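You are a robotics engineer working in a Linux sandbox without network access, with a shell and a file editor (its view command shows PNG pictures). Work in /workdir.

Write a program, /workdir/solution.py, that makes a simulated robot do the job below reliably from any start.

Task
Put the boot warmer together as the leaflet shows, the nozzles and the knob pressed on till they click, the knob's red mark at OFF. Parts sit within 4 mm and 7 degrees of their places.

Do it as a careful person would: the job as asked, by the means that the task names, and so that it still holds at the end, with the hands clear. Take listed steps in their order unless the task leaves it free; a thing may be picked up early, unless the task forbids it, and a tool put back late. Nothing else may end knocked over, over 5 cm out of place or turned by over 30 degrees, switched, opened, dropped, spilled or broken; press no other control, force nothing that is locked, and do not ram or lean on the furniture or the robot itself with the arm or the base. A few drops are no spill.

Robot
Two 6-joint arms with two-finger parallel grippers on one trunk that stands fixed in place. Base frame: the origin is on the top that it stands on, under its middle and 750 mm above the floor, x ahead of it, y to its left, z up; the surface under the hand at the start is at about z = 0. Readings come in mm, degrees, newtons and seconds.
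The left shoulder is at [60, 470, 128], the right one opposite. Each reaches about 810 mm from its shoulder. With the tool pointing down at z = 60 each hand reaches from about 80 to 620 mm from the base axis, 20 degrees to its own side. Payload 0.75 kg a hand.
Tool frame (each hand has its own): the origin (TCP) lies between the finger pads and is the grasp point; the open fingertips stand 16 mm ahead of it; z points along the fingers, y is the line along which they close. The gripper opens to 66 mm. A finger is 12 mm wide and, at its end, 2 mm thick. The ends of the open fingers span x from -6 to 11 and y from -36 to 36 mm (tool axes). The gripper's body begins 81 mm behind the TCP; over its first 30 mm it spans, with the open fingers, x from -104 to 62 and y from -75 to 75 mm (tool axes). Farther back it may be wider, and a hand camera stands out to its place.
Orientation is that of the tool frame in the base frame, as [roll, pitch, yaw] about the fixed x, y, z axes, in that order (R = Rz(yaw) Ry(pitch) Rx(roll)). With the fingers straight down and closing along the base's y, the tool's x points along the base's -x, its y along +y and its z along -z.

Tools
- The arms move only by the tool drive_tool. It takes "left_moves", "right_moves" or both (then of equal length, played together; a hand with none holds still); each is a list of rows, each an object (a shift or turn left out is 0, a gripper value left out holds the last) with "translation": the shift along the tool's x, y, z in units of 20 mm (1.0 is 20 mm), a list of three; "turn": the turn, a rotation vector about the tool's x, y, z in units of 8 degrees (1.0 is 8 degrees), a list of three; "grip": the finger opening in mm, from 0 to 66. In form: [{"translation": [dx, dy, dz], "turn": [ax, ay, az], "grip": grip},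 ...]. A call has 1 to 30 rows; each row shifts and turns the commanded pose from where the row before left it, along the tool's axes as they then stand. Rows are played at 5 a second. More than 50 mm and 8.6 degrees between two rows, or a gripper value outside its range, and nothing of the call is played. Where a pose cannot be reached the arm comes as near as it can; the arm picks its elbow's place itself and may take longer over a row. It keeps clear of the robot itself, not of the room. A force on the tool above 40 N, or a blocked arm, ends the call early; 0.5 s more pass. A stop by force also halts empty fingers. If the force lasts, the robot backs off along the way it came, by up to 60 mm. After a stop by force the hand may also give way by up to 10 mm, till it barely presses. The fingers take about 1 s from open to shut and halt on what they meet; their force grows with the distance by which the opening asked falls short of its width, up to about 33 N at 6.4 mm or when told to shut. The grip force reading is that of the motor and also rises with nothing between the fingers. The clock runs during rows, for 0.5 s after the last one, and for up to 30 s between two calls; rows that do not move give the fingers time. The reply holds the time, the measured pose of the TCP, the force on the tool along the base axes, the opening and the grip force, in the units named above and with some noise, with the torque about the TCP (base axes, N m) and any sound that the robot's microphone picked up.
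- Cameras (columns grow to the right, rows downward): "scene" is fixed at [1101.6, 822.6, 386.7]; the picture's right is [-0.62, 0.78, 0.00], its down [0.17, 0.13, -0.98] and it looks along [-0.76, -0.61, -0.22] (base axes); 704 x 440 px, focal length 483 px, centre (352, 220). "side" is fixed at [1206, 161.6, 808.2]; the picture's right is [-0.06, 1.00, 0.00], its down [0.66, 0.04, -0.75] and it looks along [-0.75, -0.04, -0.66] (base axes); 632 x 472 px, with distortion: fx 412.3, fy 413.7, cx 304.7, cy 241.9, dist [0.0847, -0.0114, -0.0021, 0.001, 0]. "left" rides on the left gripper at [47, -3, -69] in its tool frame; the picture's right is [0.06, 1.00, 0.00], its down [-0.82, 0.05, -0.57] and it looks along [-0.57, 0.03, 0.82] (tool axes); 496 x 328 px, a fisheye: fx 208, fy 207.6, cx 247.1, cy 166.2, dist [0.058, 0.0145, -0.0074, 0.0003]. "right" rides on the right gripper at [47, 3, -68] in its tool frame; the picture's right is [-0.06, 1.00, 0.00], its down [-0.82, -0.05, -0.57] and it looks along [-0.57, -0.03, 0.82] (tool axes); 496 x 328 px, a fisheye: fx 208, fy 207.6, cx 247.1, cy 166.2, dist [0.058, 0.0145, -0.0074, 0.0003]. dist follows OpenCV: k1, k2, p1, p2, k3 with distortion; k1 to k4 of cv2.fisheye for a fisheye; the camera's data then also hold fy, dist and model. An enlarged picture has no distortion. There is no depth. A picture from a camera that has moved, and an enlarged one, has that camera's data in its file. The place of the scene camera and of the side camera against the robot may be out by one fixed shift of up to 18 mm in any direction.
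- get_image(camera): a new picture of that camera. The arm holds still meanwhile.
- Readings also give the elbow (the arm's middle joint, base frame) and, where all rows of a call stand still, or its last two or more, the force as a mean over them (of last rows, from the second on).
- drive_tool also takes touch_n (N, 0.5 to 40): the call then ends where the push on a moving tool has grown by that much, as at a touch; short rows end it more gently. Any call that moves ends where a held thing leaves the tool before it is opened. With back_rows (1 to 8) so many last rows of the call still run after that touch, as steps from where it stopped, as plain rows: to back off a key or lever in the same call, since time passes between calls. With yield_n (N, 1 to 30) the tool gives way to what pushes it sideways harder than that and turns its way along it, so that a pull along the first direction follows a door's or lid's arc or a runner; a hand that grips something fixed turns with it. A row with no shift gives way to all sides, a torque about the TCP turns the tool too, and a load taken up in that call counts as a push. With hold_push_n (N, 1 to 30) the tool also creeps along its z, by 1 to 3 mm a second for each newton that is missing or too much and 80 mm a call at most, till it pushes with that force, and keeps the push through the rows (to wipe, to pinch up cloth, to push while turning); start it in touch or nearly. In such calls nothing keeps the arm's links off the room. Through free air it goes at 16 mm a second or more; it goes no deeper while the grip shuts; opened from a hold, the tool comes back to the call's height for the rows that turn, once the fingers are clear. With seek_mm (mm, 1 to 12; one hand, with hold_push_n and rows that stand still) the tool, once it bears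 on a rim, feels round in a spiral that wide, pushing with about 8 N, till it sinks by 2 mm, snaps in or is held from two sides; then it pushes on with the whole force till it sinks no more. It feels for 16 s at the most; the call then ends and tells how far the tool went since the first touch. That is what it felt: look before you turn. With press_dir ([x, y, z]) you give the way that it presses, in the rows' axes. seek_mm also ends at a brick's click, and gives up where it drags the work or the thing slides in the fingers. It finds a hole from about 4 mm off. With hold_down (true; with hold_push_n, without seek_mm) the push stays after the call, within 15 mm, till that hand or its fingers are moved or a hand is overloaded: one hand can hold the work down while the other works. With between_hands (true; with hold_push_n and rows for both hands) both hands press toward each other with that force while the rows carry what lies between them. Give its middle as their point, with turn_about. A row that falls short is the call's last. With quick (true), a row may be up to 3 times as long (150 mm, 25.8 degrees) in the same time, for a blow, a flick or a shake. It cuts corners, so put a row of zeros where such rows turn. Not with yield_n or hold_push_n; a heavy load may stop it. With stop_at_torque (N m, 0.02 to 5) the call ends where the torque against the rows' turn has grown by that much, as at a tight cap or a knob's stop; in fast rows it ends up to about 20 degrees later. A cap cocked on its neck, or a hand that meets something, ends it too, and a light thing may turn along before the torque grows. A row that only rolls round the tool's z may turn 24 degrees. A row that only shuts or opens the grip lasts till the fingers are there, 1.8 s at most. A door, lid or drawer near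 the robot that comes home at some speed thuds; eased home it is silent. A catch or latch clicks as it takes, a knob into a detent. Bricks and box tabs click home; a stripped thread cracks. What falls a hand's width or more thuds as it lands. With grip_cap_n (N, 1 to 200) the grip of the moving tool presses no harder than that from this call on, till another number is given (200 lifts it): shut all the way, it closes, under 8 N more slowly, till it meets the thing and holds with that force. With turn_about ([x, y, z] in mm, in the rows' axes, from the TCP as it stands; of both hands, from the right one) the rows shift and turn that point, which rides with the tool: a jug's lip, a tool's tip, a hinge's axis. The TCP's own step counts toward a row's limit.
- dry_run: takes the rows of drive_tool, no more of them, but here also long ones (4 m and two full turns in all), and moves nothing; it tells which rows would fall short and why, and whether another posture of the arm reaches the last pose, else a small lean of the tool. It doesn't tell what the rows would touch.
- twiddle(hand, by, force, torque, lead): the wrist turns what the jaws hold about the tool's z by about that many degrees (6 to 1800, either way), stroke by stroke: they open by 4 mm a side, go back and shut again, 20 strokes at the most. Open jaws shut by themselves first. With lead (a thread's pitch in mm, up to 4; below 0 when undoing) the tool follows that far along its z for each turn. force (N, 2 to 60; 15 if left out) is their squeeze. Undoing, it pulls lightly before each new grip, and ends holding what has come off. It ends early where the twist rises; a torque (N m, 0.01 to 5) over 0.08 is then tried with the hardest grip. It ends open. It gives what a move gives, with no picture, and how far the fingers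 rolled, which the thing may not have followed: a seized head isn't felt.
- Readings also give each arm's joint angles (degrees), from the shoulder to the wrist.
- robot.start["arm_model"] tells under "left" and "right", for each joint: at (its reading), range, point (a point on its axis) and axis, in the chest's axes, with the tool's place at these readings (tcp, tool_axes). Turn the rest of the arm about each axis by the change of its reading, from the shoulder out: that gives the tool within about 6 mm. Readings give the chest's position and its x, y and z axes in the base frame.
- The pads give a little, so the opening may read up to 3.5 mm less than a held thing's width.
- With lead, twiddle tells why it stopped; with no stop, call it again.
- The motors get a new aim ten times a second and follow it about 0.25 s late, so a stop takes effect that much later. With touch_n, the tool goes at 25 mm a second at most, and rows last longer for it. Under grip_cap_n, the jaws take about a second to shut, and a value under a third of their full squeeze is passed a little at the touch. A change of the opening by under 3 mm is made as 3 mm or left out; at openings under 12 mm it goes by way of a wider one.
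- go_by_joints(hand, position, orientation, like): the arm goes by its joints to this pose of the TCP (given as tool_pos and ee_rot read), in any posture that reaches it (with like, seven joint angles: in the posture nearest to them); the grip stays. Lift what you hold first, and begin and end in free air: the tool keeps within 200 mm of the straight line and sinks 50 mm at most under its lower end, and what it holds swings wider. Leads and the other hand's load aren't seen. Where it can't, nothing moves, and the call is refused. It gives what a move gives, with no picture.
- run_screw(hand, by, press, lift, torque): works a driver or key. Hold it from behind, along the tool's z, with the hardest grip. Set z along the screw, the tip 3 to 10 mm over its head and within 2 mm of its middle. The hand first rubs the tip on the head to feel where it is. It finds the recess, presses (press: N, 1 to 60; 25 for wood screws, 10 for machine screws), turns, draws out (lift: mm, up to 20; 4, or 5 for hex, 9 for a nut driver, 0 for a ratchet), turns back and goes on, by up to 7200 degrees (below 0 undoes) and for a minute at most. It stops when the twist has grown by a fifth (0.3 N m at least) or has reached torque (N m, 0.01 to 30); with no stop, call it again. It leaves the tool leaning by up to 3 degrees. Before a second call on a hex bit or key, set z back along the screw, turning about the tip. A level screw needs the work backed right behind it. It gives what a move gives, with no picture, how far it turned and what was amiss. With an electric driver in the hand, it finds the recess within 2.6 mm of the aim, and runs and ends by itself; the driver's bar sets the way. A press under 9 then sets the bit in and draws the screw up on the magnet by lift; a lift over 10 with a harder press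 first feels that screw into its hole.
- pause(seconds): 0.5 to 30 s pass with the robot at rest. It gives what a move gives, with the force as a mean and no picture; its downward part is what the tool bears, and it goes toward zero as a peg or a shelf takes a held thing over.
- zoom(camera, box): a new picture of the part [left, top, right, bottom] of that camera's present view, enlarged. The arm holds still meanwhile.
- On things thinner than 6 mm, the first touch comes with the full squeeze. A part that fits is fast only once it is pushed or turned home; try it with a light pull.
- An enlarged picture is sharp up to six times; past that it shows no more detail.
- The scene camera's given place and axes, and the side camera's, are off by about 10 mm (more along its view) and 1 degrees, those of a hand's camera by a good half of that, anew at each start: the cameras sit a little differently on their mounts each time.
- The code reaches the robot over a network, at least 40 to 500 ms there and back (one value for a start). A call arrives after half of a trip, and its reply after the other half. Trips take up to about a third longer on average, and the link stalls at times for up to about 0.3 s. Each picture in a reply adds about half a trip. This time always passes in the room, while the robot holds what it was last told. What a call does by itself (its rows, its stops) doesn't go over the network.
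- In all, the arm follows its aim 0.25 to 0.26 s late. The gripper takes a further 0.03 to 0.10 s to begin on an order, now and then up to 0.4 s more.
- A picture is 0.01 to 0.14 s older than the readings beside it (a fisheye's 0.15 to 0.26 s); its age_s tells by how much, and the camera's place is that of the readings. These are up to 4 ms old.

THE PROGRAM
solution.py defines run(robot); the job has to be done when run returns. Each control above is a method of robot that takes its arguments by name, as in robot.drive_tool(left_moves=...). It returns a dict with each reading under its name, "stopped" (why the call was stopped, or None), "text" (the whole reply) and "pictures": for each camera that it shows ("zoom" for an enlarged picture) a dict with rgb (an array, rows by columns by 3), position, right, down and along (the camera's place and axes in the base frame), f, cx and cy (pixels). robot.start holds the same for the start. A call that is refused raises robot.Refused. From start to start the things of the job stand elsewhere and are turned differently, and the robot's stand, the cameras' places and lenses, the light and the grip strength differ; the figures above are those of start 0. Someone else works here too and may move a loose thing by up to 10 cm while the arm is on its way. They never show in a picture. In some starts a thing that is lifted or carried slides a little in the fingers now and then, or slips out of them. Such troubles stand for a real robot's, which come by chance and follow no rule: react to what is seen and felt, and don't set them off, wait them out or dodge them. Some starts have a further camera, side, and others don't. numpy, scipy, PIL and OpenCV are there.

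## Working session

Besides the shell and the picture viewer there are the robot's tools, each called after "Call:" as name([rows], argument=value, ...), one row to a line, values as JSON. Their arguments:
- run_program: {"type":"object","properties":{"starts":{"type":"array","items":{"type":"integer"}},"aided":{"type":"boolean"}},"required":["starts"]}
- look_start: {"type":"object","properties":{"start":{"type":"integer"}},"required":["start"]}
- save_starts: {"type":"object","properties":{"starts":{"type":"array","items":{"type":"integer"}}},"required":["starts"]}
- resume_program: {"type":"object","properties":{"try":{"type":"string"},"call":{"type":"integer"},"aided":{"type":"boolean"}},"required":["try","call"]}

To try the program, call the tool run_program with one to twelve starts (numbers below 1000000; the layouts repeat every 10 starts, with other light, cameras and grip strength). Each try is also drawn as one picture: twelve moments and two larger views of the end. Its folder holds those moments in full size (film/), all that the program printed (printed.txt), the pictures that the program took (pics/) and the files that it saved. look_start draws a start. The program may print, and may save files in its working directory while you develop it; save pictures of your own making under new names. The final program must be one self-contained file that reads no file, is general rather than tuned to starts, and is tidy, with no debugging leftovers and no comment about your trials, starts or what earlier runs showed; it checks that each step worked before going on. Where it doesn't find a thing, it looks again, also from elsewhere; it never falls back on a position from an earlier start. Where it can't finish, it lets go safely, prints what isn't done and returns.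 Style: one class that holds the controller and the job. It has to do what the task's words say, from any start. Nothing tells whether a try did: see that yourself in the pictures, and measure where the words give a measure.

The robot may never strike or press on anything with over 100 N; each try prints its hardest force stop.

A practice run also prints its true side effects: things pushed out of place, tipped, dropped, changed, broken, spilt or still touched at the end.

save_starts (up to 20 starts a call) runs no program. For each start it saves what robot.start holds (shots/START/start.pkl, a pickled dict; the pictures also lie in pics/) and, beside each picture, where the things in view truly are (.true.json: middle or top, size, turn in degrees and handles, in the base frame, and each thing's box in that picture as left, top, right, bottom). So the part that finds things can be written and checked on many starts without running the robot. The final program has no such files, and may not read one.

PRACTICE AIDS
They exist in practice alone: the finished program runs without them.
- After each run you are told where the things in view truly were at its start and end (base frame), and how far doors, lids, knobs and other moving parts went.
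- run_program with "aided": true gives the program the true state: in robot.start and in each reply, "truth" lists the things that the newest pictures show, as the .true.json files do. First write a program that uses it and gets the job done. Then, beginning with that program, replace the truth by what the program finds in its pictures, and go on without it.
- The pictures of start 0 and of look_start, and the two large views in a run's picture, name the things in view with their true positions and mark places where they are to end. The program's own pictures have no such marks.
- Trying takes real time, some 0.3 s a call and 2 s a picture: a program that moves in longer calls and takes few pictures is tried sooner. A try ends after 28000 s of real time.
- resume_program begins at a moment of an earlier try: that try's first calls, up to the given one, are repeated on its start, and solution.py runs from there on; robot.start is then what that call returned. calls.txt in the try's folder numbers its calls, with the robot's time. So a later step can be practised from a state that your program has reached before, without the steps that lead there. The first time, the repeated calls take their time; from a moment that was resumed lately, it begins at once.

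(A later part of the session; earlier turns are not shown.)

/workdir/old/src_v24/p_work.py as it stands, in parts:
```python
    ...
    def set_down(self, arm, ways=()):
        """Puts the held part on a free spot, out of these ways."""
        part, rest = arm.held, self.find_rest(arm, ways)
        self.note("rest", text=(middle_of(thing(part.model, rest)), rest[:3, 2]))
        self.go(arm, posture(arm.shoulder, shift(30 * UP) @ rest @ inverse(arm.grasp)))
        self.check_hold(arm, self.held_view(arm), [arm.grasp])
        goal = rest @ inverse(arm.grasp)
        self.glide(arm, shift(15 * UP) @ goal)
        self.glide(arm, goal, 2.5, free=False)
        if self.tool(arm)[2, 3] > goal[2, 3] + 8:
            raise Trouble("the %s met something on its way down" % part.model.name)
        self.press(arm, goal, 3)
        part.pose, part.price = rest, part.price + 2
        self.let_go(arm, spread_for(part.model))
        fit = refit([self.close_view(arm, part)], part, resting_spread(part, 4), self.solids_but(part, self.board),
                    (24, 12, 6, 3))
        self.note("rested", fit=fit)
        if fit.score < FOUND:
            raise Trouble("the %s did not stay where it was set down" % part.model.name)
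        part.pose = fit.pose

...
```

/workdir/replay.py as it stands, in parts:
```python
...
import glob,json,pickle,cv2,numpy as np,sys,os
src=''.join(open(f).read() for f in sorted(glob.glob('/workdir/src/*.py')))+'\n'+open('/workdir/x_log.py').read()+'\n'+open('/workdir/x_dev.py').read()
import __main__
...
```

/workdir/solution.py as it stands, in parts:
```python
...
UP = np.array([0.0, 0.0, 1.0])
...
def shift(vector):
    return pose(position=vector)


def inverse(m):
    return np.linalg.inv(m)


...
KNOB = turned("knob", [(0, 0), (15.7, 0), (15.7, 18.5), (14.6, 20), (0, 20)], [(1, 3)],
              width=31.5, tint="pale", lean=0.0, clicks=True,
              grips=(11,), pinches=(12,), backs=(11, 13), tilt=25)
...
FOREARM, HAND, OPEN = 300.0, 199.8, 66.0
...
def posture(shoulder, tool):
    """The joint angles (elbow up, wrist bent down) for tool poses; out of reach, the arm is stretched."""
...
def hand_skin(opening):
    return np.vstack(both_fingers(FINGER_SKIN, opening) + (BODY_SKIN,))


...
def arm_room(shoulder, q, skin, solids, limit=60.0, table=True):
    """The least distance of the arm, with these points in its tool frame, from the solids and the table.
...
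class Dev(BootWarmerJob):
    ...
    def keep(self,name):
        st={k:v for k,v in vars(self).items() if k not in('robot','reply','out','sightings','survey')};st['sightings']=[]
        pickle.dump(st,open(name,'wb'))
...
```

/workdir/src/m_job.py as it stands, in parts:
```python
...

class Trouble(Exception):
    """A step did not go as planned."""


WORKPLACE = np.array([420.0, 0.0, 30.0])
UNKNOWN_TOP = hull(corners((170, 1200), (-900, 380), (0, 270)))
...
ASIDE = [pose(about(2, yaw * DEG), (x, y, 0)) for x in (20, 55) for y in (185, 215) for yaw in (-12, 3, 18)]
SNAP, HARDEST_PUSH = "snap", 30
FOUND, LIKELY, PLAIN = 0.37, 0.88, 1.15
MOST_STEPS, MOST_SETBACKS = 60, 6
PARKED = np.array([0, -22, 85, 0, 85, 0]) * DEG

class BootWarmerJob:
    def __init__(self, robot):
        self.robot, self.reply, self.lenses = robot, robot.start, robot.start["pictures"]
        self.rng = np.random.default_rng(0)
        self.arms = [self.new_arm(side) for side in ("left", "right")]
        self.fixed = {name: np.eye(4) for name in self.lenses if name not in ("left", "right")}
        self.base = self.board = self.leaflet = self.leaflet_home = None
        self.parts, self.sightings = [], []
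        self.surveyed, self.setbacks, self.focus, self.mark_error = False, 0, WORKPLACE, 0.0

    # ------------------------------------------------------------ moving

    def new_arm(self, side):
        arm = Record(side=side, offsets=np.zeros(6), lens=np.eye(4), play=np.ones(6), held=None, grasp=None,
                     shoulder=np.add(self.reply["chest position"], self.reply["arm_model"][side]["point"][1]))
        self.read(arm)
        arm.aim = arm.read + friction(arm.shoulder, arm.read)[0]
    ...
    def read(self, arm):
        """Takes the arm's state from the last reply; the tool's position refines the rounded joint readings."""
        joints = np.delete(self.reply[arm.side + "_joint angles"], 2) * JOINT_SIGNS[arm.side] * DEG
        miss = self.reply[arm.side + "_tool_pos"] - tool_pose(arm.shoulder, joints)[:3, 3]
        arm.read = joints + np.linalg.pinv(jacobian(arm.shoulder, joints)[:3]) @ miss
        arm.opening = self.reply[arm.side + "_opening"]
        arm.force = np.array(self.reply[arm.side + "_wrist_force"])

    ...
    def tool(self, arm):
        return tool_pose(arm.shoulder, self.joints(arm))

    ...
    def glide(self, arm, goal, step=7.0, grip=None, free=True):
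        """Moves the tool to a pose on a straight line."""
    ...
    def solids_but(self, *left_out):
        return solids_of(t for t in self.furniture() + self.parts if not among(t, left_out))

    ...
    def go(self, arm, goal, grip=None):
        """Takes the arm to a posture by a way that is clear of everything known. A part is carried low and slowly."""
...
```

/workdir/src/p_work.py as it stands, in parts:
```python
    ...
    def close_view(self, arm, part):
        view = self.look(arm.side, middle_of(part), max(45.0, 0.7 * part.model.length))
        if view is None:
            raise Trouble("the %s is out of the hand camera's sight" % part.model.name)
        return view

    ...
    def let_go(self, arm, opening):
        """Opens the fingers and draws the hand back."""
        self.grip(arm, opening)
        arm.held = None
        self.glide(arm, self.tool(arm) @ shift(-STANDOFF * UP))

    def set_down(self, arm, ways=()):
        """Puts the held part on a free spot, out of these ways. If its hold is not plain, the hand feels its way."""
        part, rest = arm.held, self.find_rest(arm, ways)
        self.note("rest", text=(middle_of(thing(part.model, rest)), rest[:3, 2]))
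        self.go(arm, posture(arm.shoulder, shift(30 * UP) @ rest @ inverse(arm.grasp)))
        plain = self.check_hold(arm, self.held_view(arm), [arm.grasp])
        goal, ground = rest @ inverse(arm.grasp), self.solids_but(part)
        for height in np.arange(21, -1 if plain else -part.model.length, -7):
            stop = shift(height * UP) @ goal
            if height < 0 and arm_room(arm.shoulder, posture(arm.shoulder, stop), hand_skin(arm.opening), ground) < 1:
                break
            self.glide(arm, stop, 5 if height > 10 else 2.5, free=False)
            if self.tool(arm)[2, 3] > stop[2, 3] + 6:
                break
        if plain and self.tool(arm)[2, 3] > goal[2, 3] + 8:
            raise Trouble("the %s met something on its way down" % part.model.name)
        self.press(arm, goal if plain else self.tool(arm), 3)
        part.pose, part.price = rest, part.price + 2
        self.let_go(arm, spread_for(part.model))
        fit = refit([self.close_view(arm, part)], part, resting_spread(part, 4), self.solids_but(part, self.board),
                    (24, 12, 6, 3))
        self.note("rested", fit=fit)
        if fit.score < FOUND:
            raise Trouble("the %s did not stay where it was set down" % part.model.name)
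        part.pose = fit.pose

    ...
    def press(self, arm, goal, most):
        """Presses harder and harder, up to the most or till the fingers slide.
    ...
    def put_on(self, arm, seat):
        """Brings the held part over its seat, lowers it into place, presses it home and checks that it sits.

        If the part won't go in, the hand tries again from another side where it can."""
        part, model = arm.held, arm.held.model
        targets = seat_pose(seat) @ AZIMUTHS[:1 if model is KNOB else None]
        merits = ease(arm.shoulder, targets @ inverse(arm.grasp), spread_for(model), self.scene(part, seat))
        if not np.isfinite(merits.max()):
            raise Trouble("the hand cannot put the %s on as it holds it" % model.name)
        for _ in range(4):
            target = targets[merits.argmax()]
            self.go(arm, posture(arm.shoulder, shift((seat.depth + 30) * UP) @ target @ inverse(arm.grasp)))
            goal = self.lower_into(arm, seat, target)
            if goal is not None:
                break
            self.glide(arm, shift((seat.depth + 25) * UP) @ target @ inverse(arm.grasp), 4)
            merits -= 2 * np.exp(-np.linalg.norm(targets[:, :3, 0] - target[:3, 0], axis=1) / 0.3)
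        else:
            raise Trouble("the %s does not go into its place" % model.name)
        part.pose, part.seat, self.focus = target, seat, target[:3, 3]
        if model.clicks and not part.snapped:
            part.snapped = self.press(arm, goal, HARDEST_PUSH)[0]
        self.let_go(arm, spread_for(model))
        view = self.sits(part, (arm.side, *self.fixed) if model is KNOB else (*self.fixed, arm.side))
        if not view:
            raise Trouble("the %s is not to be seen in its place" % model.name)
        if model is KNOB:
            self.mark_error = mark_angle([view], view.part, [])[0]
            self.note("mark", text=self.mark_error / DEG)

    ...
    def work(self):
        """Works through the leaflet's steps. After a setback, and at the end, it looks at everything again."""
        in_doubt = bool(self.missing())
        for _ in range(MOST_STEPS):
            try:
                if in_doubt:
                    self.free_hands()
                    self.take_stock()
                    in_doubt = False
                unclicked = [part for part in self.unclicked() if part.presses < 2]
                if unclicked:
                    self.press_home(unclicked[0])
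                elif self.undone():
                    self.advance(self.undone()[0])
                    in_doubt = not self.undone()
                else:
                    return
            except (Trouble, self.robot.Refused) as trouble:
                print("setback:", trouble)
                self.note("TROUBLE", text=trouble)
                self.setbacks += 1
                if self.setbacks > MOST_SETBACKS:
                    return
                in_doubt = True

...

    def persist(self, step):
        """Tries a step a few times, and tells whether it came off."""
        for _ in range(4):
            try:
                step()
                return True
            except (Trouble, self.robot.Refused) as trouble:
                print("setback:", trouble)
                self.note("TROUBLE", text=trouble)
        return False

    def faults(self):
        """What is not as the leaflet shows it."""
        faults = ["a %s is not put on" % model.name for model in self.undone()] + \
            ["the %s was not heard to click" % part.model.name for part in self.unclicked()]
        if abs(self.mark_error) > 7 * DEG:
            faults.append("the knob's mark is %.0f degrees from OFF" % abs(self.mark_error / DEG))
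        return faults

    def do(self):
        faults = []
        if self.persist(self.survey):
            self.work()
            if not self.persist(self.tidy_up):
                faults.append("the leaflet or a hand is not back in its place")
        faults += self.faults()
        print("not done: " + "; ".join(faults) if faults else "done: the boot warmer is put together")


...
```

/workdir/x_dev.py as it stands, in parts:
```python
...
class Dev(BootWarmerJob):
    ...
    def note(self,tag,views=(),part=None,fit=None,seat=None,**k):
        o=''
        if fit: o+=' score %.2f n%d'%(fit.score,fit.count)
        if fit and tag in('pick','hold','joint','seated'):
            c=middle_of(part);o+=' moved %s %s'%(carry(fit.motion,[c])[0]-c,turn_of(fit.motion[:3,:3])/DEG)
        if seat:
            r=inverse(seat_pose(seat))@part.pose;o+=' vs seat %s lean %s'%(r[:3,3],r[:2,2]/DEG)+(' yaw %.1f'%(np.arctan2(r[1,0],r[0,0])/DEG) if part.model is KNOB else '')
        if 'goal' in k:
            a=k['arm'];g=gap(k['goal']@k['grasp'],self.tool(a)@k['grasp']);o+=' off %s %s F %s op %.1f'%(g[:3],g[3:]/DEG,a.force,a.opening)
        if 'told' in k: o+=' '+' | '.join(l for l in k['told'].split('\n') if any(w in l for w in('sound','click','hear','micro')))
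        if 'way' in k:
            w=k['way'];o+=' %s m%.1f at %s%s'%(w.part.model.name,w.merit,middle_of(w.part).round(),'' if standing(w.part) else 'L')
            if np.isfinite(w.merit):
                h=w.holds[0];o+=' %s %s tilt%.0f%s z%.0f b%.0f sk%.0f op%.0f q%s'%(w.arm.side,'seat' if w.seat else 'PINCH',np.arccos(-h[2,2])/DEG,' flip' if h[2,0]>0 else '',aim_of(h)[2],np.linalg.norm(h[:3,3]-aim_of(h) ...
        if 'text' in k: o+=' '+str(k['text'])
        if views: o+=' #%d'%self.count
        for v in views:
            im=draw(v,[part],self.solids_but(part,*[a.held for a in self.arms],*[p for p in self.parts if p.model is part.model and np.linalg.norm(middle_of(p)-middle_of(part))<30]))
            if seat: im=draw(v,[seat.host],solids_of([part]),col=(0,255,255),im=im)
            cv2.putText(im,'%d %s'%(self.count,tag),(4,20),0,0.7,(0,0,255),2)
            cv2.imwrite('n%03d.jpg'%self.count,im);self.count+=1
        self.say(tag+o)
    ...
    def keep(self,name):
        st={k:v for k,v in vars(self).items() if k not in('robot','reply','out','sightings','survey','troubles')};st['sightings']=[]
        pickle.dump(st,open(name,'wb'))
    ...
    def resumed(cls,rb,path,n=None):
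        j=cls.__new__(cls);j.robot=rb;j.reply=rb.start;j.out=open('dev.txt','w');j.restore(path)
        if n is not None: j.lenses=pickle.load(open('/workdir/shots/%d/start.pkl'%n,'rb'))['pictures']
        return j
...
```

```bash
cd /workdir && cat src/a_geom.py src/c_arm.py; cat build.py x4.py x_log.py
```

```text
from functools import partial
from types import SimpleNamespace as Record

import cv2
import numpy as np
from scipy.optimize import least_squares
from scipy.sparse.csgraph import dijkstra
from scipy.spatial import ConvexHull
from scipy.spatial.transform import Rotation

cv2.setNumThreads(1)

DEG = np.pi / 180
UP = np.array([0.0, 0.0, 1.0])


# ---------------------------------------------------------------- poses

def unit(v):
    return v / np.maximum(np.linalg.norm(v, axis=-1, keepdims=True), 1e-12)


def wrap(angle):
    return (angle + np.pi) % (2 * np.pi) - np.pi


def turn(vector):
    return Rotation.from_rotvec(vector).as_matrix()


def turn_of(matrix):
    return Rotation.from_matrix(matrix).as_rotvec()


def about(axis, angle):
    """Rotation(s) about coordinate axis 0, 1 or 2."""
    c, s = np.cos(angle), np.sin(angle)
    i, j = (axis + 1) % 3, (axis + 2) % 3
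    m = np.zeros(np.shape(angle) + (3, 3))
    m[..., axis, axis] = 1
    m[..., i, i], m[..., j, j], m[..., j, i], m[..., i, j] = c, c, s, -s
    return m


def pose(rotation=np.eye(3), position=(0, 0, 0)):
    shape = np.broadcast_shapes(np.shape(rotation)[:-2], np.shape(position)[:-1])
    m = np.zeros(shape + (4, 4))
    m[..., :3, :3], m[..., :3, 3], m[..., 3, 3] = rotation, position, 1
    return m


def shift(vector):
    return pose(position=vector)


def inverse(m):
    return np.linalg.inv(m)


def carry(m, points):
    """Points (n, 3) moved by one pose or by a stack of poses."""
    return np.asarray(points) @ np.swapaxes(m[..., :3, :3], -1, -2) + m[..., None, :3, 3]


def twist(step, pivot):
    """The rigid motion(s) that turn by step[3:] about the pivot and shift it by step[:3]."""
    rotation = turn(step[..., 3:])
    return pose(rotation, pivot + step[..., :3] - rotation @ pivot)


def gap(a, b):
    """The shift and turn, in base axes, that lead from pose a to pose b."""
    return np.r_[b[:3, 3] - a[:3, 3], turn_of(b[:3, :3] @ a[:3, :3].T)]


def distance(a, b):
    """Roughly how far, in mm, the parts of a large thing are apart at two poses."""
    return np.linalg.norm(gap(a, b) * (1, 1, 1, 150, 150, 150))


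def swing(a, b):
    """The smallest rotation that takes direction a to direction b."""
    normal = np.cross(a, b)
    size = np.linalg.norm(normal)
    if size < 1e-9:
        normal = np.cross(a, np.eye(3)[np.argmin(abs(np.asarray(a)))])
    return turn(unit(normal) * np.arctan2(size, np.dot(a, b)))


# ---------------------------------------------------------------- shapes

def hull(points):
    """A convex solid: its face planes and a ball around it."""
    points = np.asarray(points, float)
    middle = (points.min(0) + points.max(0)) / 2
    planes = ConvexHull(points).equations
    _, keep = np.unique(planes[:, :3].round(2) + 0.0, axis=0, return_index=True)
    return Record(planes=planes[keep], middle=middle, reach=np.linalg.norm(points - middle, axis=1).max())


def corners(xs, ys, zs):
    return np.array([(x, y, z) for x in xs for y in ys for z in zs], float)


def rings(profile, count=16, at=(0, 0, 0)):
    """Points on the circles (radius, height) of a profile."""
    a = np.arange(count) * 2 * np.pi / count
    return np.vstack([np.c_[r * np.cos(a), r * np.sin(a), np.full(count, z)] for r, z in profile]) + at


def placed(solid, m):
    normals = solid.planes[:, :3] @ m[:3, :3].T
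    return Record(planes=np.c_[normals, solid.planes[:, 3] - normals @ m[:3, 3]],
                  middle=m[:3, :3] @ solid.middle + m[:3, 3], reach=solid.reach)


def shape(lathes=(), lines=(), solids=(), **more):
    """A model: turned surfaces (pose, profile), straight edges and convex solids."""
    return Record(lathes=[(m, np.array(p, float)) for m, p in lathes],
                  lines=np.array(lines, float).reshape(-1, 2, 3), solids=list(solids), **more)


def clearance(solids, points, limit=60.0):
    """The distance of each point from the nearest solid (below 0 inside), at most the limit."""
    flat = points.reshape(-1, 3)
    out = np.full(len(flat), limit)
    for solid in solids:
        near = np.flatnonzero(((flat - solid.middle) ** 2).sum(1) < (solid.reach + limit) ** 2)
        if len(near):
            out[near] = np.minimum(out[near], (flat[near] @ solid.planes[:, :3].T + solid.planes[:, 3]).max(1))
    return out.reshape(points.shape[:-1])


def hidden(solids, points, eye, margin=0.0):
    """Which of the points a solid, grown by the margin, hides from the eye."""
    out = np.zeros(len(points), bool)
    ray = eye - points
    length2 = (ray ** 2).sum(1)
    for solid in solids:
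        to = solid.middle - points
        along = np.clip((to * ray).sum(1) / length2, 0, 1)
        near = np.flatnonzero(~out & (((to - along[:, None] * ray) ** 2).sum(1) < (solid.reach + abs(margin)) ** 2))
        if len(near):
            start = points[near] @ solid.planes[:, :3].T + solid.planes[:, 3] - margin
            rate = ray[near] @ solid.planes[:, :3].T
            rate[rate == 0] = 1e-9
            cut = -start / rate
            out[near] = np.where(rate < 0, cut, 0).max(1).clip(0) < np.where(rate > 0, cut, 1).min(1).clip(None, 1)
    return out


def outline(model, eye, step):
    """Points on the model's edges and silhouettes as seen from the eye, and their tangents."""
    def line(a, b):
        count = max(1, int(np.linalg.norm(b - a) / step))
        return np.c_[a + (np.arange(count)[:, None] + 0.5) / count * (b - a), np.tile(unit(b - a), (count, 1))]

    found = [np.zeros((0, 6))] + [line(a, b) for a, b in model.lines]
    for m, profile in model.lathes:
        ex, ey, ez = m[:3, :3].T @ (eye - m[:3, 3])
        away, heading = max(np.hypot(ex, ey), 1e-6), np.arctan2(ey, ex)
        sides = np.diff(profile, axis=0)
        bounds = sides[:, 1] * profile[:-1, 0] + sides[:, 0] * (ez - profile[:-1, 1])
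        parts = [np.zeros((0, 6))]
        for (r, z), (dr, dz), bound in zip(profile, sides, bounds):
            if dz > 2.5 and abs(bound) < dz * away:
                for a in heading + np.array([-1, 1]) * np.arccos(bound / (dz * away)):
                    out = np.array([np.cos(a), np.sin(a), 0])
                    parts.append(line(r * out + z * UP, (r + dr) * out + (z + dz) * UP))
        for k, (r, z) in enumerate(profile[1:-1]):
            count = max(8, int(2 * np.pi * r / step))
            a = (np.arange(count) + 0.5) * 2 * np.pi / count
            c, s, zero = np.cos(heading + a), np.sin(heading + a), np.zeros(count)
            facing = sides[k:k + 2, 1:] * away * np.cos(a) > bounds[k:k + 2, None]
            sharp = np.dot(*unit(sides[k:k + 2])) < 0.6
            parts.append(np.c_[r * c, r * s, zero + z, -s, c, zero][(facing[0] != facing[1]) | (facing[0] & sharp)])
        parts = np.vstack(parts)
        found.append(np.c_[carry(m, parts[:, :3]), parts[:, 3:] @ m[:3, :3].T])
    found = np.vstack(found)
    return found[:, :3], found[:, 3:]


# ---------------------------------------------------------------- the arm

ELBOW = np.array([59.5, 0.0, 300.0])
FOREARM, HAND, OPEN = 300.0, 199.8, 66.0
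JOINT_LOW = np.array([-120, -98, 27, -166, 11, -166]) * DEG
JOINT_HIGH = np.array([120, 67, 165, 166, 120, 166]) * DEG
JOINT_SIGNS = {"left": np.array([-1, 1, 1, -1, 1, -1]), "right": np.ones(6)}
LEVERS = np.array([520, 520, 400, 170, 200, 130])
STIFFNESS = np.array([130.0, 190.0, 330.0, 60.0, 130.0, 30.0]) * 1000
ROCKING = np.array([1.2, 2.2, -1.6, 1.5, 1.5, 1.5]) * DEG
LENS = np.array([47.0, 0.0, -68.0])
SIGHT = 18 * DEG
FINGER = np.array([[(x, y, z) for x in xs for y in ys] for z, xs, ys in
                   ((16, (-1.9, 8.3), (0, 0.9)), (-48, (-25.7, 21.4), (6.6, 29)), (-70, (-25.7, 21.4), (6.6, 29)))])
HAND_BLOCKS = [corners((-32, 32), (-75, 75), (-95, -70)), corners((-30, 24), (-22, 22), (-200, -95)),
               corners((40, 62), (-9, 9), (-92, -66)),
               np.array([(x, y, z) for x, z in ((-103, -100), (-118, -126), (-57, -126), (-70, -153))
                         for y in (-22, 22)], float),
               np.array([(x, y, z) for x, z in ((-30, -90), (-30, -115), (-80, -112), (-64, -140))
                         for y in (-22, 22)], float)]
UPPER_ARM_SKIN = np.vstack([corners((10,), (-20, 20), range(130, 250, 9)),
                            [(x, y, 238 + 0.62 * x) for x in range(20, 81, 12) for y in (-42, 42)]])
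ELBOW_SKIN = corners((20,), (-50, 50), range(-12, 80, 15))
FOREARM_SPINE, FOREARM_RADII = corners((0,), (0,), range(90, 301, 30)), np.array([25, 25, 25, 30, 36, 36, 36, 36])
UPPER_ARM_SOLID = hull(corners((-35, 60), (-35, 35), (0, 335)))
FOREARM_SOLID = hull(corners((-35, 35), (-35, 35), (-30, 330)))
HAND_SOLIDS = [hull(block) for block in HAND_BLOCKS]


def links(shoulder, q):
    """The poses of upper arm, forearm and tool at joint angles q (..., 6)."""
    swivel = about(2, q[..., 0])
    upper, fore = swivel @ about(1, q[..., 1]), swivel @ about(1, q[..., 1] + q[..., 2])
    elbow = shoulder + upper @ ELBOW
    tool = fore @ about(2, q[..., 3]) @ about(1, q[..., 4]) @ about(2, q[..., 5])
    return pose(upper, shoulder), pose(fore, elbow), pose(tool, elbow + FOREARM * fore[..., 2] + HAND * tool[..., 2])


def tool_pose(shoulder, q):
    return links(shoulder, q)[2]


def posture(shoulder, tool):
    """The joint angles (elbow up, wrist bent down) for tool poses; out of reach, the arm is stretched."""
    wrist = tool[..., :3, 3] - HAND * tool[..., :3, 2] - shoulder
    upper, slant = np.linalg.norm(ELBOW), np.arctan2(ELBOW[0], ELBOW[2])
    bend = np.arccos(np.clip(((wrist ** 2).sum(-1) - upper ** 2 - FOREARM ** 2) / (2 * upper * FOREARM), -1, 1))
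    swivel = np.arctan2(wrist[..., 1], wrist[..., 0])
    lift = (np.arctan2(np.hypot(wrist[..., 0], wrist[..., 1]), wrist[..., 2]) - slant
            - np.arctan2(FOREARM * np.sin(bend), upper + FOREARM * np.cos(bend)))
    rest = np.swapaxes(about(2, swivel) @ about(1, lift + bend + slant), -1, -2) @ tool[..., :3, :3]
    return np.stack([swivel, lift, bend + slant, np.arctan2(rest[..., 1, 2], rest[..., 0, 2]),
                     np.arccos(np.clip(rest[..., 2, 2], -1, 1)), np.arctan2(rest[..., 2, 1], -rest[..., 2, 0])], -1)


def leeway(q):
    """How far, in degrees, the tightest joint is from the end of its working range."""
    return np.minimum(q - JOINT_LOW, JOINT_HIGH - q).min(-1) / DEG


def jacobian(shoulder, q):
    here = tool_pose(shoulder, q)
    return np.array([gap(here, there) for there in tool_pose(shoulder, q + 1e-5 * np.eye(6))]).T / 1e-5


def block_skin(block, step):
    """Points on the faces of a six-sided block, given by its eight corners."""
    block = np.reshape(block, (2, 2, 2, 3))
    spans = [np.linalg.norm(np.diff(block, axis=k), axis=-1).max() for k in range(3)]
    grid = corners(*[np.linspace(0, 1, int(span / step) + 2) for span in spans])
    grid = grid[((grid == 0) | (grid == 1)).any(1)]
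    u, v, w = (np.c_[1 - g, g] for g in grid.T)
    return np.einsum("ni,nj,nk,ijkc->nc", u, v, w, block)


def finger_skin():
    neck = FINGER[0] + 0.4 * (FINGER[1] - FINGER[0])
    return np.vstack([block_skin([FINGER[0], neck], 11), block_skin([neck, FINGER[1]], 19),
                      block_skin(FINGER[1:], 24)])


FINGER_SKIN = np.unique(finger_skin(), axis=0)
BODY_SKIN = np.vstack([block_skin(block, 24) for block in HAND_BLOCKS])


def both_fingers(points, opening):
    one = points + (0, opening / 2, 0)
    return one, one * (1, -1, 1)


def hand_skin(opening):
    return np.vstack(both_fingers(FINGER_SKIN, opening) + (BODY_SKIN,))


def fingers_model(opening):
    fingers = both_fingers(FINGER, opening)
    return shape(lines=[line for f in fingers for line in [(f[0, 0], f[0, 2]), *zip(f[0], f[1])]],
                 solids=[hull(f.reshape(-1, 3)) for f in fingers])


def arm_solids(shoulder, q, opening):
    upper, fore, tool = links(shoulder, q)
    return [placed(UPPER_ARM_SOLID, upper), placed(FOREARM_SOLID, fore)] + \
        [placed(solid, tool) for solid in HAND_SOLIDS + fingers_model(opening).solids]


def arm_room(shoulder, q, skin, solids, limit=60.0, table=True):
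    """The least distance of the arm, with these points in its tool frame, from the solids and the table.

    Near the shoulder and the elbow the arm strays less, so there a distance counts for more."""
    upper, fore, tool = links(shoulder, q)
    points = carry(tool, skin)
    inner = np.concatenate([carry(upper, UPPER_ARM_SKIN), carry(fore, ELBOW_SKIN)], -2)
    room = np.min([clearance(solids, points, limit).min(-1), 2 * clearance(solids, inner, limit / 2).min(-1),
                   (clearance(solids, carry(fore, FOREARM_SPINE), limit + 36) - FOREARM_RADII).min(-1)], axis=0)
    return np.minimum(room, points[..., 2].min(-1)) if table else room


def pointing(heading, tilt, roll=0.0):
    """Tool axes with the fingers tilted from straight down toward the heading, the camera underneath."""
    return about(2, heading) @ about(1, np.pi - tilt) @ about(2, roll)


def friction(shoulder, q):
    """For each joint, the middle and half the width of the band in which its aim leaves it at rest."""
    _, fore, tool = links(shoulder, q)
    out = unit((fore[:3, 3] + FOREARM * fore[:3, 2] - shoulder) * (1, 1, 0))
    weight = tool[:3, 3] - 120 * tool[:3, 2]
    from_shoulder, from_elbow = (weight - shoulder) @ out / 450, (weight - fore[:3, 3]) @ out / 320
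    return (np.array([0, -1.1 * from_shoulder, -0.42 * from_elbow, 0, 0, 0]) * DEG,
            np.array([0.12, 0.15 + 0.8 * from_shoulder, 0.1 + 0.25 * from_elbow, 0.15, 0.28, 0.25]) * DEG)


def travel(a, b):
    """Roughly how far, in mm, the hand's parts move between two postures."""
    return np.linalg.norm((a - b) * LEVERS, axis=-1)


def between(a, b, step, eased=False):
    share = np.linspace(0, 1, int(travel(a, b) / step) + 2)[1:, None]
    return a + (b - a) * ((1 - np.cos(np.pi * share)) / 2 if eased else share)


def detours(start, goal, count, rng):
    """Random postures about the way between two, most of them higher."""
    mixed = start + rng.uniform(-0.1, 1.1, (count, 1)) * (goal - start)
    return mixed + rng.normal(size=(count, 6)) * (10, 10, 14, 20, 15, 20) * DEG - (0, 14 * DEG, 0, 0, 0, 0)


def low_stops(shoulder, start, goal, count, rng):
    """Random postures about the way between two, with the tool not much higher than at the ends."""
    share = rng.uniform(0, 1, (count, 1))
    first, last = tool_pose(shoulder, np.array([start, goal]))[:, :3, 3]
    tools = tool_pose(shoulder, start + (share + rng.normal(0, 0.2, (count, 1))).clip(0, 1) * (goal - start))
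    tools[:, :2, 3] = (first + share * (last - first))[:, :2] + rng.normal(0, 65, (count, 2))
    tools[:, 2, 3] = first[2] + rng.uniform(0, 1, count) * (last[2] - first[2]) + rng.exponential(50, count)
    return posture(shoulder, tools)


def find_route(shoulder, start, goal, skin, solids, margin, risk=None):
    """Postures that lead from start to goal with the margin all round, less only near a tight end.

    A risk, as a function of tool poses, makes the stretches where it is high count as longer."""
    ends = np.array([start, goal])
    end_room = arm_room(shoulder, ends, skin, solids) - 1.5

    def clear(q):
        allowed = (end_room + 0.18 * (travel(q[:, None], ends) - 30).clip(0)).min(1)
        return arm_room(shoulder, q, skin, solids) >= np.minimum(margin, allowed)

    rng = np.random.default_rng(0)
    lifts = shift(np.outer((40, 90, 150, 230), UP))[:, None] @ tool_pose(shoulder, ends)
    nodes = np.vstack([ends, posture(shoulder, lifts).reshape(-1, 6)])
    for extra in (170,) if risk else (0, 40, 120):
        more = low_stops(shoulder, start, goal, extra, rng) if risk else detours(start, goal, extra, rng)
        others = np.vstack([nodes[2:], more])
        others = others[leeway(others) > 0]
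        nodes = np.vstack([ends, others[clear(others)]])
        cost, checked = travel(nodes[:, None], nodes) + 40, set()
        if risk:
            cost *= 1 + np.mean([risk(tool_pose(shoulder, nodes[:, None] * share + nodes * (1 - share)))
                                 for share in np.arange(0.1, 1, 0.2)], axis=0)
        for _ in range(600):
            before = dijkstra(cost, indices=0, return_predecessors=True)[1]
            if before[1] < 0:
                break
            way = [1]
            while way[0]:
                way.insert(0, before[way[0]])
            for a, b in zip(way, way[1:]):
                if (a, b) not in checked and not clear(between(nodes[a], nodes[b], 16)).all():
                    cost[a, b] = cost[b, a] = 0
                    break
                checked.add((a, b))
            else:
                return nodes[way]
    return None
import sys,glob
s=''.join(open(f).read() for f in sorted(glob.glob('/workdir/src/*.py')))
for f in sys.argv[1:]: s+='\n\n'+open(f).read()
open('/workdir/solution.py','w').write(s)
RESUME=None
def run(robot):
    import traceback
    rb=Spy(robot)
    try:
        if RESUME:
            j=Dev.resumed(rb,RESUME);j.survey=lambda:None;j.mark_error=0
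        else:
            j=Dev(rb);j.out=open('dev.txt','w')
        j.do();print('cpu %.0f'%time.process_time())
    except Exception: print(traceback.format_exc()[-900:])
    finally:
        for name,kw,r in rb.log[1:]: r.pop('pictures',None)
        rb.save()
import pickle,time
np.set_printoptions(precision=2,suppress=True,linewidth=170)
class Spy:
    def __init__(s,rb): s.rb=rb;s.start=rb.start;s.Refused=rb.Refused;s.log=[('start',{},rb.start)];s.truth=rb.start.get('truth')
    def __getattr__(s,name):
        def call(**kw):
            r=getattr(s.rb,name)(**kw);s.log.append((name,kw,r));return r
        return call
    def save(s):
        pickle.dump(s.log,open('log.pkl','wb'))
def slim(v):
    d={k:x for k,x in vars(v).items() if k not in('layers','maps')};return Record(**d)
```

```bash
cd /workdir && cat src/d_vision.py
```

```text
# ---------------------------------------------------------------- pictures

def camera_pose(picture):
    u, _, w = np.linalg.svd(np.array([picture["right"], picture["down"], picture["along"]]).T)
    return pose(u @ w, picture["position"])


def lens_pixel(picture, rays):
    """Where rays, in the camera's axes, fall in a camera's plain picture, with its distortion."""
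    k = picture.get("dist", np.zeros(4))
    off = np.linalg.norm(rays[..., :2], axis=-1, keepdims=True)
    if picture.get("model") == "fisheye":
        r = np.arctan2(off, rays[..., 2:])
    else:
        r = np.minimum(off / np.maximum(rays[..., 2:], 1e-6), 1.5)
    return (picture["cx"], picture["cy"]) + \
        picture["f"] * unit(rays[..., :2]) * r * (1 + k[0] * r ** 2 + k[1] * r ** 4)


def make_view(picture, correction, blockers):
    """An enlarged picture with its camera's true pose, and the solids of the robot that may hide things."""
    light = np.sqrt(picture["rgb"].astype(np.float32) + 40) / 6
    grey = cv2.GaussianBlur(light.mean(2), (0, 0), 0.7)
    colour = 1.3 * cv2.GaussianBlur(light[..., ::2] - light[..., 1:2], (0, 0), 1.0)
    read = camera_pose(picture)
    return Record(rgb=picture["rgb"], layers=np.dstack([grey, colour]), size=np.array(grey.shape[::-1]), maps={},
                  f=picture["f"], centre=np.array([picture["cx"], picture["cy"]]) - 0.5,
                  read=read, pose=correction @ read, blockers=blockers, origin=tuple(picture["position"]))


def project(view, points):
    local = (points - view.pose[:3, 3]) @ view.pose[:3, :3]
    return view.centre + view.f * local[..., :2] / np.maximum(local[..., 2:], 1e-3)


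def inside(view, pixels, border=2):
    return ((pixels > border) & (pixels < view.size - 1 - border)).all(-1)


def seen(view, points, solids=()):
    return inside(view, project(view, points)) & ~hidden(view.blockers + list(solids), points, view.pose[:3, 3])


def packed(image):
    """A map of values from -1 to 1, kept in hundredths and with a border of zeros."""
    return np.pad((100 * image).astype(np.int8), 1)


def sample(image, pixels, layer=0):
    """A packed map's values at the pixels, and zero outside it."""
    height, width = image.shape[-2:]
    x, y = ((pixels[..., k] + 1.5).clip(0, size - 1).astype(np.int32) for k, size in enumerate((width, height)))
    return image.take((layer * height + y) * width + x) * np.float32(0.01)


def edge_map(view, blur):
    """For twelve directions across an edge, how much each pixel's neighbourhood looks like such an edge."""
    if blur not in view.maps:
        smooth = min(2.0, 0.3 * blur)
        layers = cv2.GaussianBlur(view.layers, (0, 0), smooth) if blur > 2 else view.layers
        gx, gy = (cv2.Sobel(layers, cv2.CV_32F, *order) * max(1, smooth + 0.3) / 8 for order in ((1, 0), (0, 1)))
        xx, xy, yy = (gx * gx).sum(2), (gx * gy).sum(2), (gy * gy).sum(2)
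        spread = np.ones((2 * max(1, int(blur / 2)) - 1,) * 2, np.uint8)
        maps = []
        for angle in np.arange(12) * np.pi / 12:
            c, s = float(np.cos(angle)), float(np.sin(angle))
            across = np.maximum(c * c * xx + 2 * c * s * xy + s * s * yy, 0)
            edge = np.maximum(np.sqrt(across) - 1.5 * np.sqrt(np.maximum(xx + yy - across, 0)), 0) ** 2
            edge = cv2.GaussianBlur(cv2.dilate(edge / (edge + 0.03 ** 2), spread), (0, 0), blur / 2)
            maps.append(packed(edge - 0.5 * cv2.blur(edge, (int(blur * 8) | 1,) * 2)))
        view.maps[blur] = np.stack(maps)
    return view.maps[blur]


def tint_map(view, tint):
    """How well each pixel's colour fits a tint, from 0 to 1, after the camera's colour cast is taken out."""
    if tint not in view.maps:
        rgb = np.log(cv2.GaussianBlur(view.rgb.astype(np.float32), (0, 0), 1.5) + 12)
        some = rgb[::4, ::4].reshape(-1, 3)
        bright = some[some.mean(1) > np.percentile(some.mean(1), 60)]
        rgb -= np.median(bright[bright[:, 0] - bright[:, 2] <= np.median(bright[:, 0] - bright[:, 2])], axis=0)
        red, blue, level = rgb[..., 0] - rgb[..., 1], rgb[..., 2] - rgb[..., 1], rgb.mean(2)
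        fit = {"orange": np.minimum((red - 0.25) / 0.2, (-blue - 0.15) / 0.2),
               "green": np.minimum((0.02 - red) / 0.15, (-level - 0.2) / 0.3),
               "dark": np.minimum((-level - 0.55) / 0.4, (0.45 - np.hypot(red, blue)) / 0.2),
               "pale": np.minimum((level + 0.9) / 0.5, (0.36 - np.hypot(red - 0.04, blue)) / 0.14)}[tint]
        view.maps[tint] = packed(fit.clip(0, 1))
    return view.maps[tint]


def direction_bin(normals):
    return np.round(np.arctan2(normals[..., 1], normals[..., 0]) * 12 / np.pi).astype(np.int32) % 12


def visible_edges(view, things, others, spacing):
    """Points on the things' edges that the view should show, their pixels and the directions across them."""
    eye, found = view.pose[:3, 3], []
    for t in things:
        local = carry(inverse(t.pose), [eye])[0]
        points, tangents = outline(t.model, local, spacing * np.linalg.norm(local) / view.f)
        found.append(np.hstack([carry(t.pose, points), tangents @ t.pose[:3, :3].T]))
    found = np.vstack(found)
    found = found[inside(view, project(view, found[:, :3]))]
    found = found[~hidden(solids_of(things) + list(others), found[:, :3], eye, -0.4)]
    found = found[~hidden(view.blockers, found[:, :3], eye, 1.0)]
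    points, pixels = found[:, :3], project(view, found[:, :3])
    along = unit(project(view, points + 0.1 * found[:, 3:]) - pixels)
    return points, pixels, along[:, ::-1] * (-1, 1)


def edge_offsets(view, pixels, normals, reach):
    """The offsets and strengths of the picture's edges on a line across each predicted edge point."""
    steps = np.arange(-reach - 1, reach + 1.01, 0.5)
    line = pixels[:, None] + steps[:, None] * normals[:, None]
    cuts = [(line + side * (normals[:, None, ::-1] * (1, -1))).astype(np.float32) for side in (-1.5, 0, 1.5)]
    values = sum(cv2.remap(view.layers, cut, None, cv2.INTER_LINEAR, borderMode=cv2.BORDER_REPLICATE) for cut in cuts)
    slope = np.linalg.norm(values[:, 2:] - values[:, :-2], axis=2) / 3
    before, slope, after = slope[:, :-2], slope[:, 1:-1], slope[:, 2:]
    peak = (slope >= before) & (slope > after)
    finer = 0.25 * (before - after) / np.minimum(before - 2 * slope + after, -1e-9)
    return steps[2:-2] + peak * finer, peak * slope ** 2 / (slope ** 2 + 0.03 ** 2)


def moved(things, motion):
    return [thing(t.model, motion @ t.pose) for t in things]


def motion_in(frame, step):
    """The rigid motion(s) that shift and turn by a step given in a frame's own axes."""
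    return frame @ twist(step, np.zeros(3)) @ inverse(frame)


def pixel_rates(view, points, pixels, frame, spread):
    """How the points' pixels move, per spread, with each of the six motions of a frame."""
    nudged = project(view, carry(motion_in(frame, np.diag(spread) * 1e-4), points))
    return np.moveaxis(nudged - pixels, 0, -1) / 1e-4


def rough_fit(views, things, frame, spread, others=(), blurs=(10, 5, 2.5)):
    """Searches, within the spread, for the motion that lays the things' edges on those in the views."""
    rng, tests = np.random.default_rng(0), []
    for view in views:
        points, pixels, normals = visible_edges(view, things, others, 12)
        if len(points):
            tests.append((view, points, direction_bin(normals), pixel_rates(view, points, pixels, frame, spread)))
    if not tests:
        return np.eye(4)
    rates = np.vstack([test[3] for test in tests])
    effect, axes = np.linalg.eigh(np.einsum("nij,nik->jk", rates, rates) / len(rates))
    steps = rng.normal(size=(2500, 6)) * rng.uniform(0.3, 1.3, (2500, 1))
    for blur in blurs:
        for shrink in (1.0, 1.5, 2.0):
            motions = motion_in(frame, steps * spread)
            score = sum(sample(edge_map(view, blur), project(view, carry(motions, points)), bins).sum(1)
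                        for view, points, bins, _ in tests) / len(rates) - 0.002 * (steps ** 2).sum(1)
            best = steps[np.argsort(-score)[:20]]
            scatter = np.minimum(0.5, 0.6 * blur / shrink / np.sqrt(effect.clip(1e-9)))
            steps = np.repeat(best, 30, 0) + rng.normal(size=(600, 6)) * scatter @ axes.T
            steps[::30] = best
    return motion_in(frame, best[0] * spread)


def fine_fit(views, things, frame, spread, others=(), start=np.eye(4), widths=(3, 1.5, 0.8)):
    """Refines such a motion. Tells too which share of the edges was found, how many views bear it out by themselves,
    and how sure the motion is."""
    local = inverse(frame) @ start @ frame
    step = np.r_[local[:3, 3], turn_of(local[:3, :3])] / spread
    fit = Record(motion=start, score=0.0, count=0, witnesses=0, sureness=np.eye(6))
    for width in widths:
        found = []
        for view in views:
            points, pixels, normals = visible_edges(view, moved(things, fit.motion), others, 6)
            if len(points):
                rates = pixel_rates(view, points, pixels, fit.motion @ frame, spread)
                found.append((np.einsum("ni,nij->nj", normals, rates),
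                              *edge_offsets(view, pixels, normals, int(3 * width + 2))))
        if not found:
            break
        rates, offsets, strengths = (np.vstack(part) for part in zip(*found))
        change = np.zeros(6)
        for _ in range(8):
            match = strengths * np.exp(-0.5 * ((offsets - (rates @ change)[:, None]) / width) ** 2)
            total = match.sum(1)
            weighted = rates.T * (total / (total + 0.15) / (2 * width) ** 2)
            sureness = weighted @ rates + np.eye(6)
            change = np.linalg.solve(sureness, weighted @ ((match * offsets).sum(1) / (total + 1e-9)) - step)
        step += change
        by_view = np.split(total.clip(0, 1), np.cumsum([len(one[0]) for one in found]))
        fit = Record(motion=fit.motion @ motion_in(frame, change * spread), score=total.clip(0, 1).mean(),
                     count=len(total), witnesses=sum(one.sum() > 0.4 * max(len(one), 15) for one in by_view),
                     sureness=sureness)
    return fit


def full_fit(views, things, frame, spread, others=(), blurs=(10, 5, 2.5)):
    return fine_fit(views, things, frame, spread, others, rough_fit(views, things, frame, spread, others, blurs))


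def spread_of(shifts, turns):
    return np.r_[np.ones(3) * shifts, np.ones(3) * turns * DEG]


def level_spread(reach):
    return spread_of((reach, reach, 0.01), (0.01, 0.01, reach / 3))


def sweep(views, model, height, middle, blur, keep=4):
    """The likeliest level poses of a large thing within 450 mm of the middle."""
    reach = np.arange(-450, 451, 12)
    places = corners(reach + middle[0], reach + middle[1], (height,))
    found = []
    for yaw in np.arange(0, 360, 6) * DEG:
        rotation, score = about(2, yaw), np.zeros(len(places))
        for view in views:
            eye = (view.pose[:3, 3] - (middle[0], middle[1], height)) @ rotation
            points, tangents = outline(model, eye, 22)
            shown = ~hidden(model.solids, points, eye, -0.4)
            points, tangents = points[shown] @ rotation.T, tangents[shown] @ rotation.T
            centred = points + (middle[0], middle[1], height)
            along = project(view, centred + 0.1 * tangents) - project(view, centred)
            tint = sample(tint_map(view, model.tint), project(view, places[:, None] + model.spots @ rotation.T))
            likely = np.flatnonzero(tint.mean(1) > 0.2)
            edges = sample(edge_map(view, blur), project(view, places[likely, None] + points),
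                           direction_bin(along[:, ::-1] * (-1, 1)))
            score[likely] += edges.mean(1) + 0.15 * tint[likely].mean(1)
        found.append((score.max(), pose(rotation, places[score.argmax()])))
    peaks = [f for i, f in enumerate(found) if f[0] > 0 and f[0] >= max(found[i - 1][0], found[(i + 1) % 60][0])]
    return [at for _, at in sorted(peaks, key=lambda f: -f[0])[:keep]]
```

```bash
cd /workdir && cp -r src old/src_v26 && python3 - <<'E'
import re,glob
def sub(p,old,new,n=1):
    s=open(p).read();assert s.count(old)>=1,(p,old);open(p,'w').write(s.replace(old,new))
sub('src/m_job.py','''class Trouble(Exception):
    """A step did not go as planned."""


''','')
sub('src/m_job.py','SNAP, HARDEST_PUSH = "snap", 30','SNAP, HARDEST_PUSH, KNOB_PUSH = "snap", 30, 22')
sub('src/m_job.py','MOST_STEPS, MOST_SETBACKS = 60, 6','MOST_STEPS, MOST_SETBACKS = 70, 8')
sub('src/m_job.py','''class BootWarmerJob:
    def __init__(self, robot):
        self.robot, self.reply, self.lenses = robot, robot.start, robot.start["pictures"]
''','''class BootWarmerJob:
    """Measures arms, cameras and things from pictures, then puts the warmer together in the leaflet's order.

    A step that does not go as planned raises a RuntimeError; the job then looks at everything again and goes on."""

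    def __init__(self, robot):
        self.robot, self.reply, self.lenses = robot, robot.start, robot.start["pictures"]
        self.troubles = (RuntimeError, ValueError, IndexError, robot.Refused)
''')
for p in glob.glob('src/*.py')+['x7.py']:
    s=open(p).read().replace('except (Trouble, self.robot.Refused)','except self.troubles').replace('Trouble(','RuntimeError(');open(p,'w').write(s)
sub('src/p_work.py','self.press(arm, goal, HARDEST_PUSH)[0]','self.press(arm, goal, KNOB_PUSH if model is KNOB else HARDEST_PUSH)[0]')
sub('src/p_work.py','''        goal, ground = rest @ inverse(arm.grasp), self.solids_but(part)
        for height in np.arange(21, -1 if plain else -part.model.length, -7):
            stop = shift(height * UP) @ goal
            if height < 0 and arm_room(arm.shoulder, posture(arm.shoulder, stop), hand_skin(arm.opening), ground) < 1:
                break
            self.glide(arm, stop, 5 if height > 10 else 2.5, free=False)
            if self.tool(arm)[2, 3] > stop[2, 3] + 6:
                break
''','''        goal = rest @ inverse(arm.grasp)
        self.feel_down(arm, goal, np.arange(21, -1 if plain else -part.model.length, -7))
''')
sub('src/p_work.py','''    def set_down(self, arm, ways=()):''','''    def feel_down(self, arm, goal, heights):
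        """Lowers what the hand holds through these heights over a goal, till it meets something."""
        ground = self.solids_but(arm.held)
        for height in heights:
            stop = shift(height * UP) @ goal
            if height < 0 and arm_room(arm.shoulder, posture(arm.shoulder, stop), hand_skin(arm.opening), ground) < 1:
                return
            self.glide(arm, stop, 5 if height > 10 else 2.5, free=False)
            if self.tool(arm)[2, 3] > stop[2, 3] + 6:
                return

    def set_down(self, arm, ways=()):''')
sub('src/p_work.py','''    def persist(self, step):''','''    def give_up_holds(self):
        """Lowers whatever a hand still holds onto what is under it, and lets go."""
        for arm in self.arms:
            if arm.held:
                self.feel_down(arm, self.tool(arm), np.arange(-7, -400, -7))
                self.let_go(arm, OPEN)

    def persist(self, step):''')
sub('src/p_work.py','''                faults.append("the leaflet or a hand is not back in its place")
''','''                faults.append("the leaflet or a hand is not back in its place")
                self.persist(self.give_up_holds)
''')
sub('x_dev.py',"if k not in('robot','reply','out','sightings','survey')","if k not in('robot','reply','out','sightings','survey','troubles')")
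sub('x_dev.py',"j=cls.__new__(cls);j.robot=rb;","j=cls.__new__(cls);j.robot=rb;j.troubles=(RuntimeError,rb.Refused);")
sub('x_dev.py',"        if 'text' in k: o+=' '+str(k['text'])\n","        if 'text' in k: o+=' '+str(k['text'])\n        if isinstance(k.get('text'),(ValueError,IndexError)):\n            import traceback;o+=traceback.format_exc()\n")
E
grep -n "Trouble" src/*.py x_*.py x4.py x7.py; cat > finalize.py <<'E'
import glob,ast,re,collections
s=''.join(open(f).read() for f in sorted(glob.glob('/workdir/src/*.py')))
s=''.join(l for l in s.splitlines(True) if not l.strip().startswith('self.note('))
s='''"""Puts the boot warmer together: knob, short tubes, mitten nozzles, long tubes, boot nozzles.

The things are known as edge models, which are fitted to enlarged pictures. Lengths are in mm, angles in radians."""

'''+s
t=ast.parse(s)
for i,l in enumerate(s.split('\n')):
    if len(l)>120: print('long',i+1,len(l))
names=collections.Counter(re.findall(r'\w+',s))
print('once:',[n for n in {x.name for x in ast.walk(t) if isinstance(x,ast.FunctionDef)}|{x.id for b in t.body if isinstance(b,ast.Assign) for x in ast.walk(b) if isinstance(x,ast.Name) and isinstance(x.ctx,ast.Store)} if names[n]<2])
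for f in ast.walk(t):
    if isinstance(f,ast.FunctionDef):
        st={x.id for x in ast.walk(f) if isinstance(x,ast.Name) and isinstance(x.ctx,ast.Store)}|{a.arg for a in f.args.args}
        ld={x.id for x in ast.walk(f) if isinstance(x,ast.Name) and isinstance(x.ctx,ast.Load)}
        if st-ld-{'_'}: print('unused',f.name,st-ld-{'_'})
sa={x.attr for x in ast.walk(t) if isinstance(x,ast.Attribute) and isinstance(x.ctx,ast.Store)}|{k.arg for x in ast.walk(t) if isinstance(x,ast.Call) and getattr(x.func,'id','')in('Record','shape','turned') for k in x.keywords if k.arg}
la={x.attr for x in ast.walk(t) if isinstance(x,ast.Attribute) and isinstance(x.ctx,ast.Load)}
print('attrs never read',sa-la)
import builtins
top={x.name for x in t.body if isinstance(x,(ast.FunctionDef,ast.ClassDef))}|{x.id for x in ast.walk(t) if isinstance(x,ast.Name) and isinstance(x.ctx,ast.Store)}|{a.arg for x in ast.walk(t) if isinstance(x,ast.arguments) for a in x.args+[y for y in(x.vararg,x.kwarg) if y]}|{x.name for x in ast.walk(t) if isinstance(x,(ast.FunctionDef,ast.ExceptHandler))}|{a.asname or a.name for x in t.body if isinstance(x,(ast.Import,ast.ImportFrom)) for a in x.names}|set(dir(builtins))
print('undefined',{x.id for x in ast.walk(t) if isinstance(x,ast.Name)}-top)
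meth={x.name for c in t.body if isinstance(c,ast.ClassDef) for x in c.body if isinstance(x,ast.FunctionDef)}
print('self attrs undefined',{x.attr for x in ast.walk(t) if isinstance(x,ast.Attribute) and getattr(x.value,'id','')=='self'}-meth-sa)
open('/workdir/solution.py','w').write(s);print(len(s.split('\n')),'lines')
E
python3 finalize.py; head -c 1500 runs/028_start58/calls.txt; ls runs/028_start58 | grep -v "^n[0-9]\|pkl"
```

```text
once: ['run', '__init__']
unused joints {'self'}
unused skin {'self'}
unused expected_pose {'self'}
attrs never read {'force', 'camera'}
undefined set()
self attrs undefined set()
2218 lines
1 6.4 s drive_tool
2 8.8 s drive_tool
3 14.8 s drive_tool
4 14.8 s zoom
5 21.8 s drive_tool
6 22.8 s drive_tool
7 22.9 s zoom
8 29.5 s drive_tool
9 29.6 s zoom
10 37.4 s drive_tool
11 44.0 s drive_tool
12 46.5 s drive_tool
13 46.6 s zoom
14 48.5 s drive_tool
15 49.8 s drive_tool
16 51.2 s drive_tool
17 52.6 s drive_tool
18 53.4 s drive_tool
19 59.7 s drive_tool
20 59.8 s zoom
21 60.1 s zoom
22 67.5 s drive_tool
23 69.5 s drive_tool
24 69.5 s zoom
25 76.7 s drive_tool
26 80.2 s drive_tool
27 80.3 s zoom
28 87.1 s drive_tool
29 87.2 s zoom
30 87.5 s zoom
31 95.3 s drive_tool
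32 96.3 s drive_tool
33 96.3 s zoom
34 103.5 s drive_tool
35 107.1 s drive_tool
36 107.1 s zoom
37 114.1 s drive_tool
38 117.7 s drive_tool
39 117.7 s zoom
40 119.8 s drive_tool
41 121.2 s drive_tool
42 122.6 s drive_tool
43 124.1 s drive_tool
44 124.9 s drive_tool
45 131.5 s drive_tool
46 132.9 s drive_tool
47 133.0 s zoom
48 133.3 s zoom
49 141.0 s drive_tool
50 143.2 s drive_tool
51 143.2 s zoom
52 151.1 s drive_tool
53 155.9 s drive_tool
54 155.9 s zoom
55 163.5 s drive_tool
56 165.4 s drive_tool
57 165.5 s zoom
58 165.9 s zoom
59 170.9 s drive_tool
60 170.9 s zoom
61 178.5 s drive_tool
62 179.7 s drive_tool
63 179.9 s zoom
64 180.0 s zoom
65 180.1 s zoom
66 181.5 s zoom
67 181.7 s zoom
68 181.8 s zoom
69 218.4 s drive_tool
70 219.6 s drive_tool
71 219.6 s zoom
72 222.2 s drive_tool
73 224.6 s drive_tool
74 227.6 s drive_tool
75 229.1 s drive_tool
76 230.5 s drive_tool
77 233.7 s drive_tool
78 233.8 s zcalls.txt
dev.txt
film
film.png
pics
printed.txt
solution.py
```

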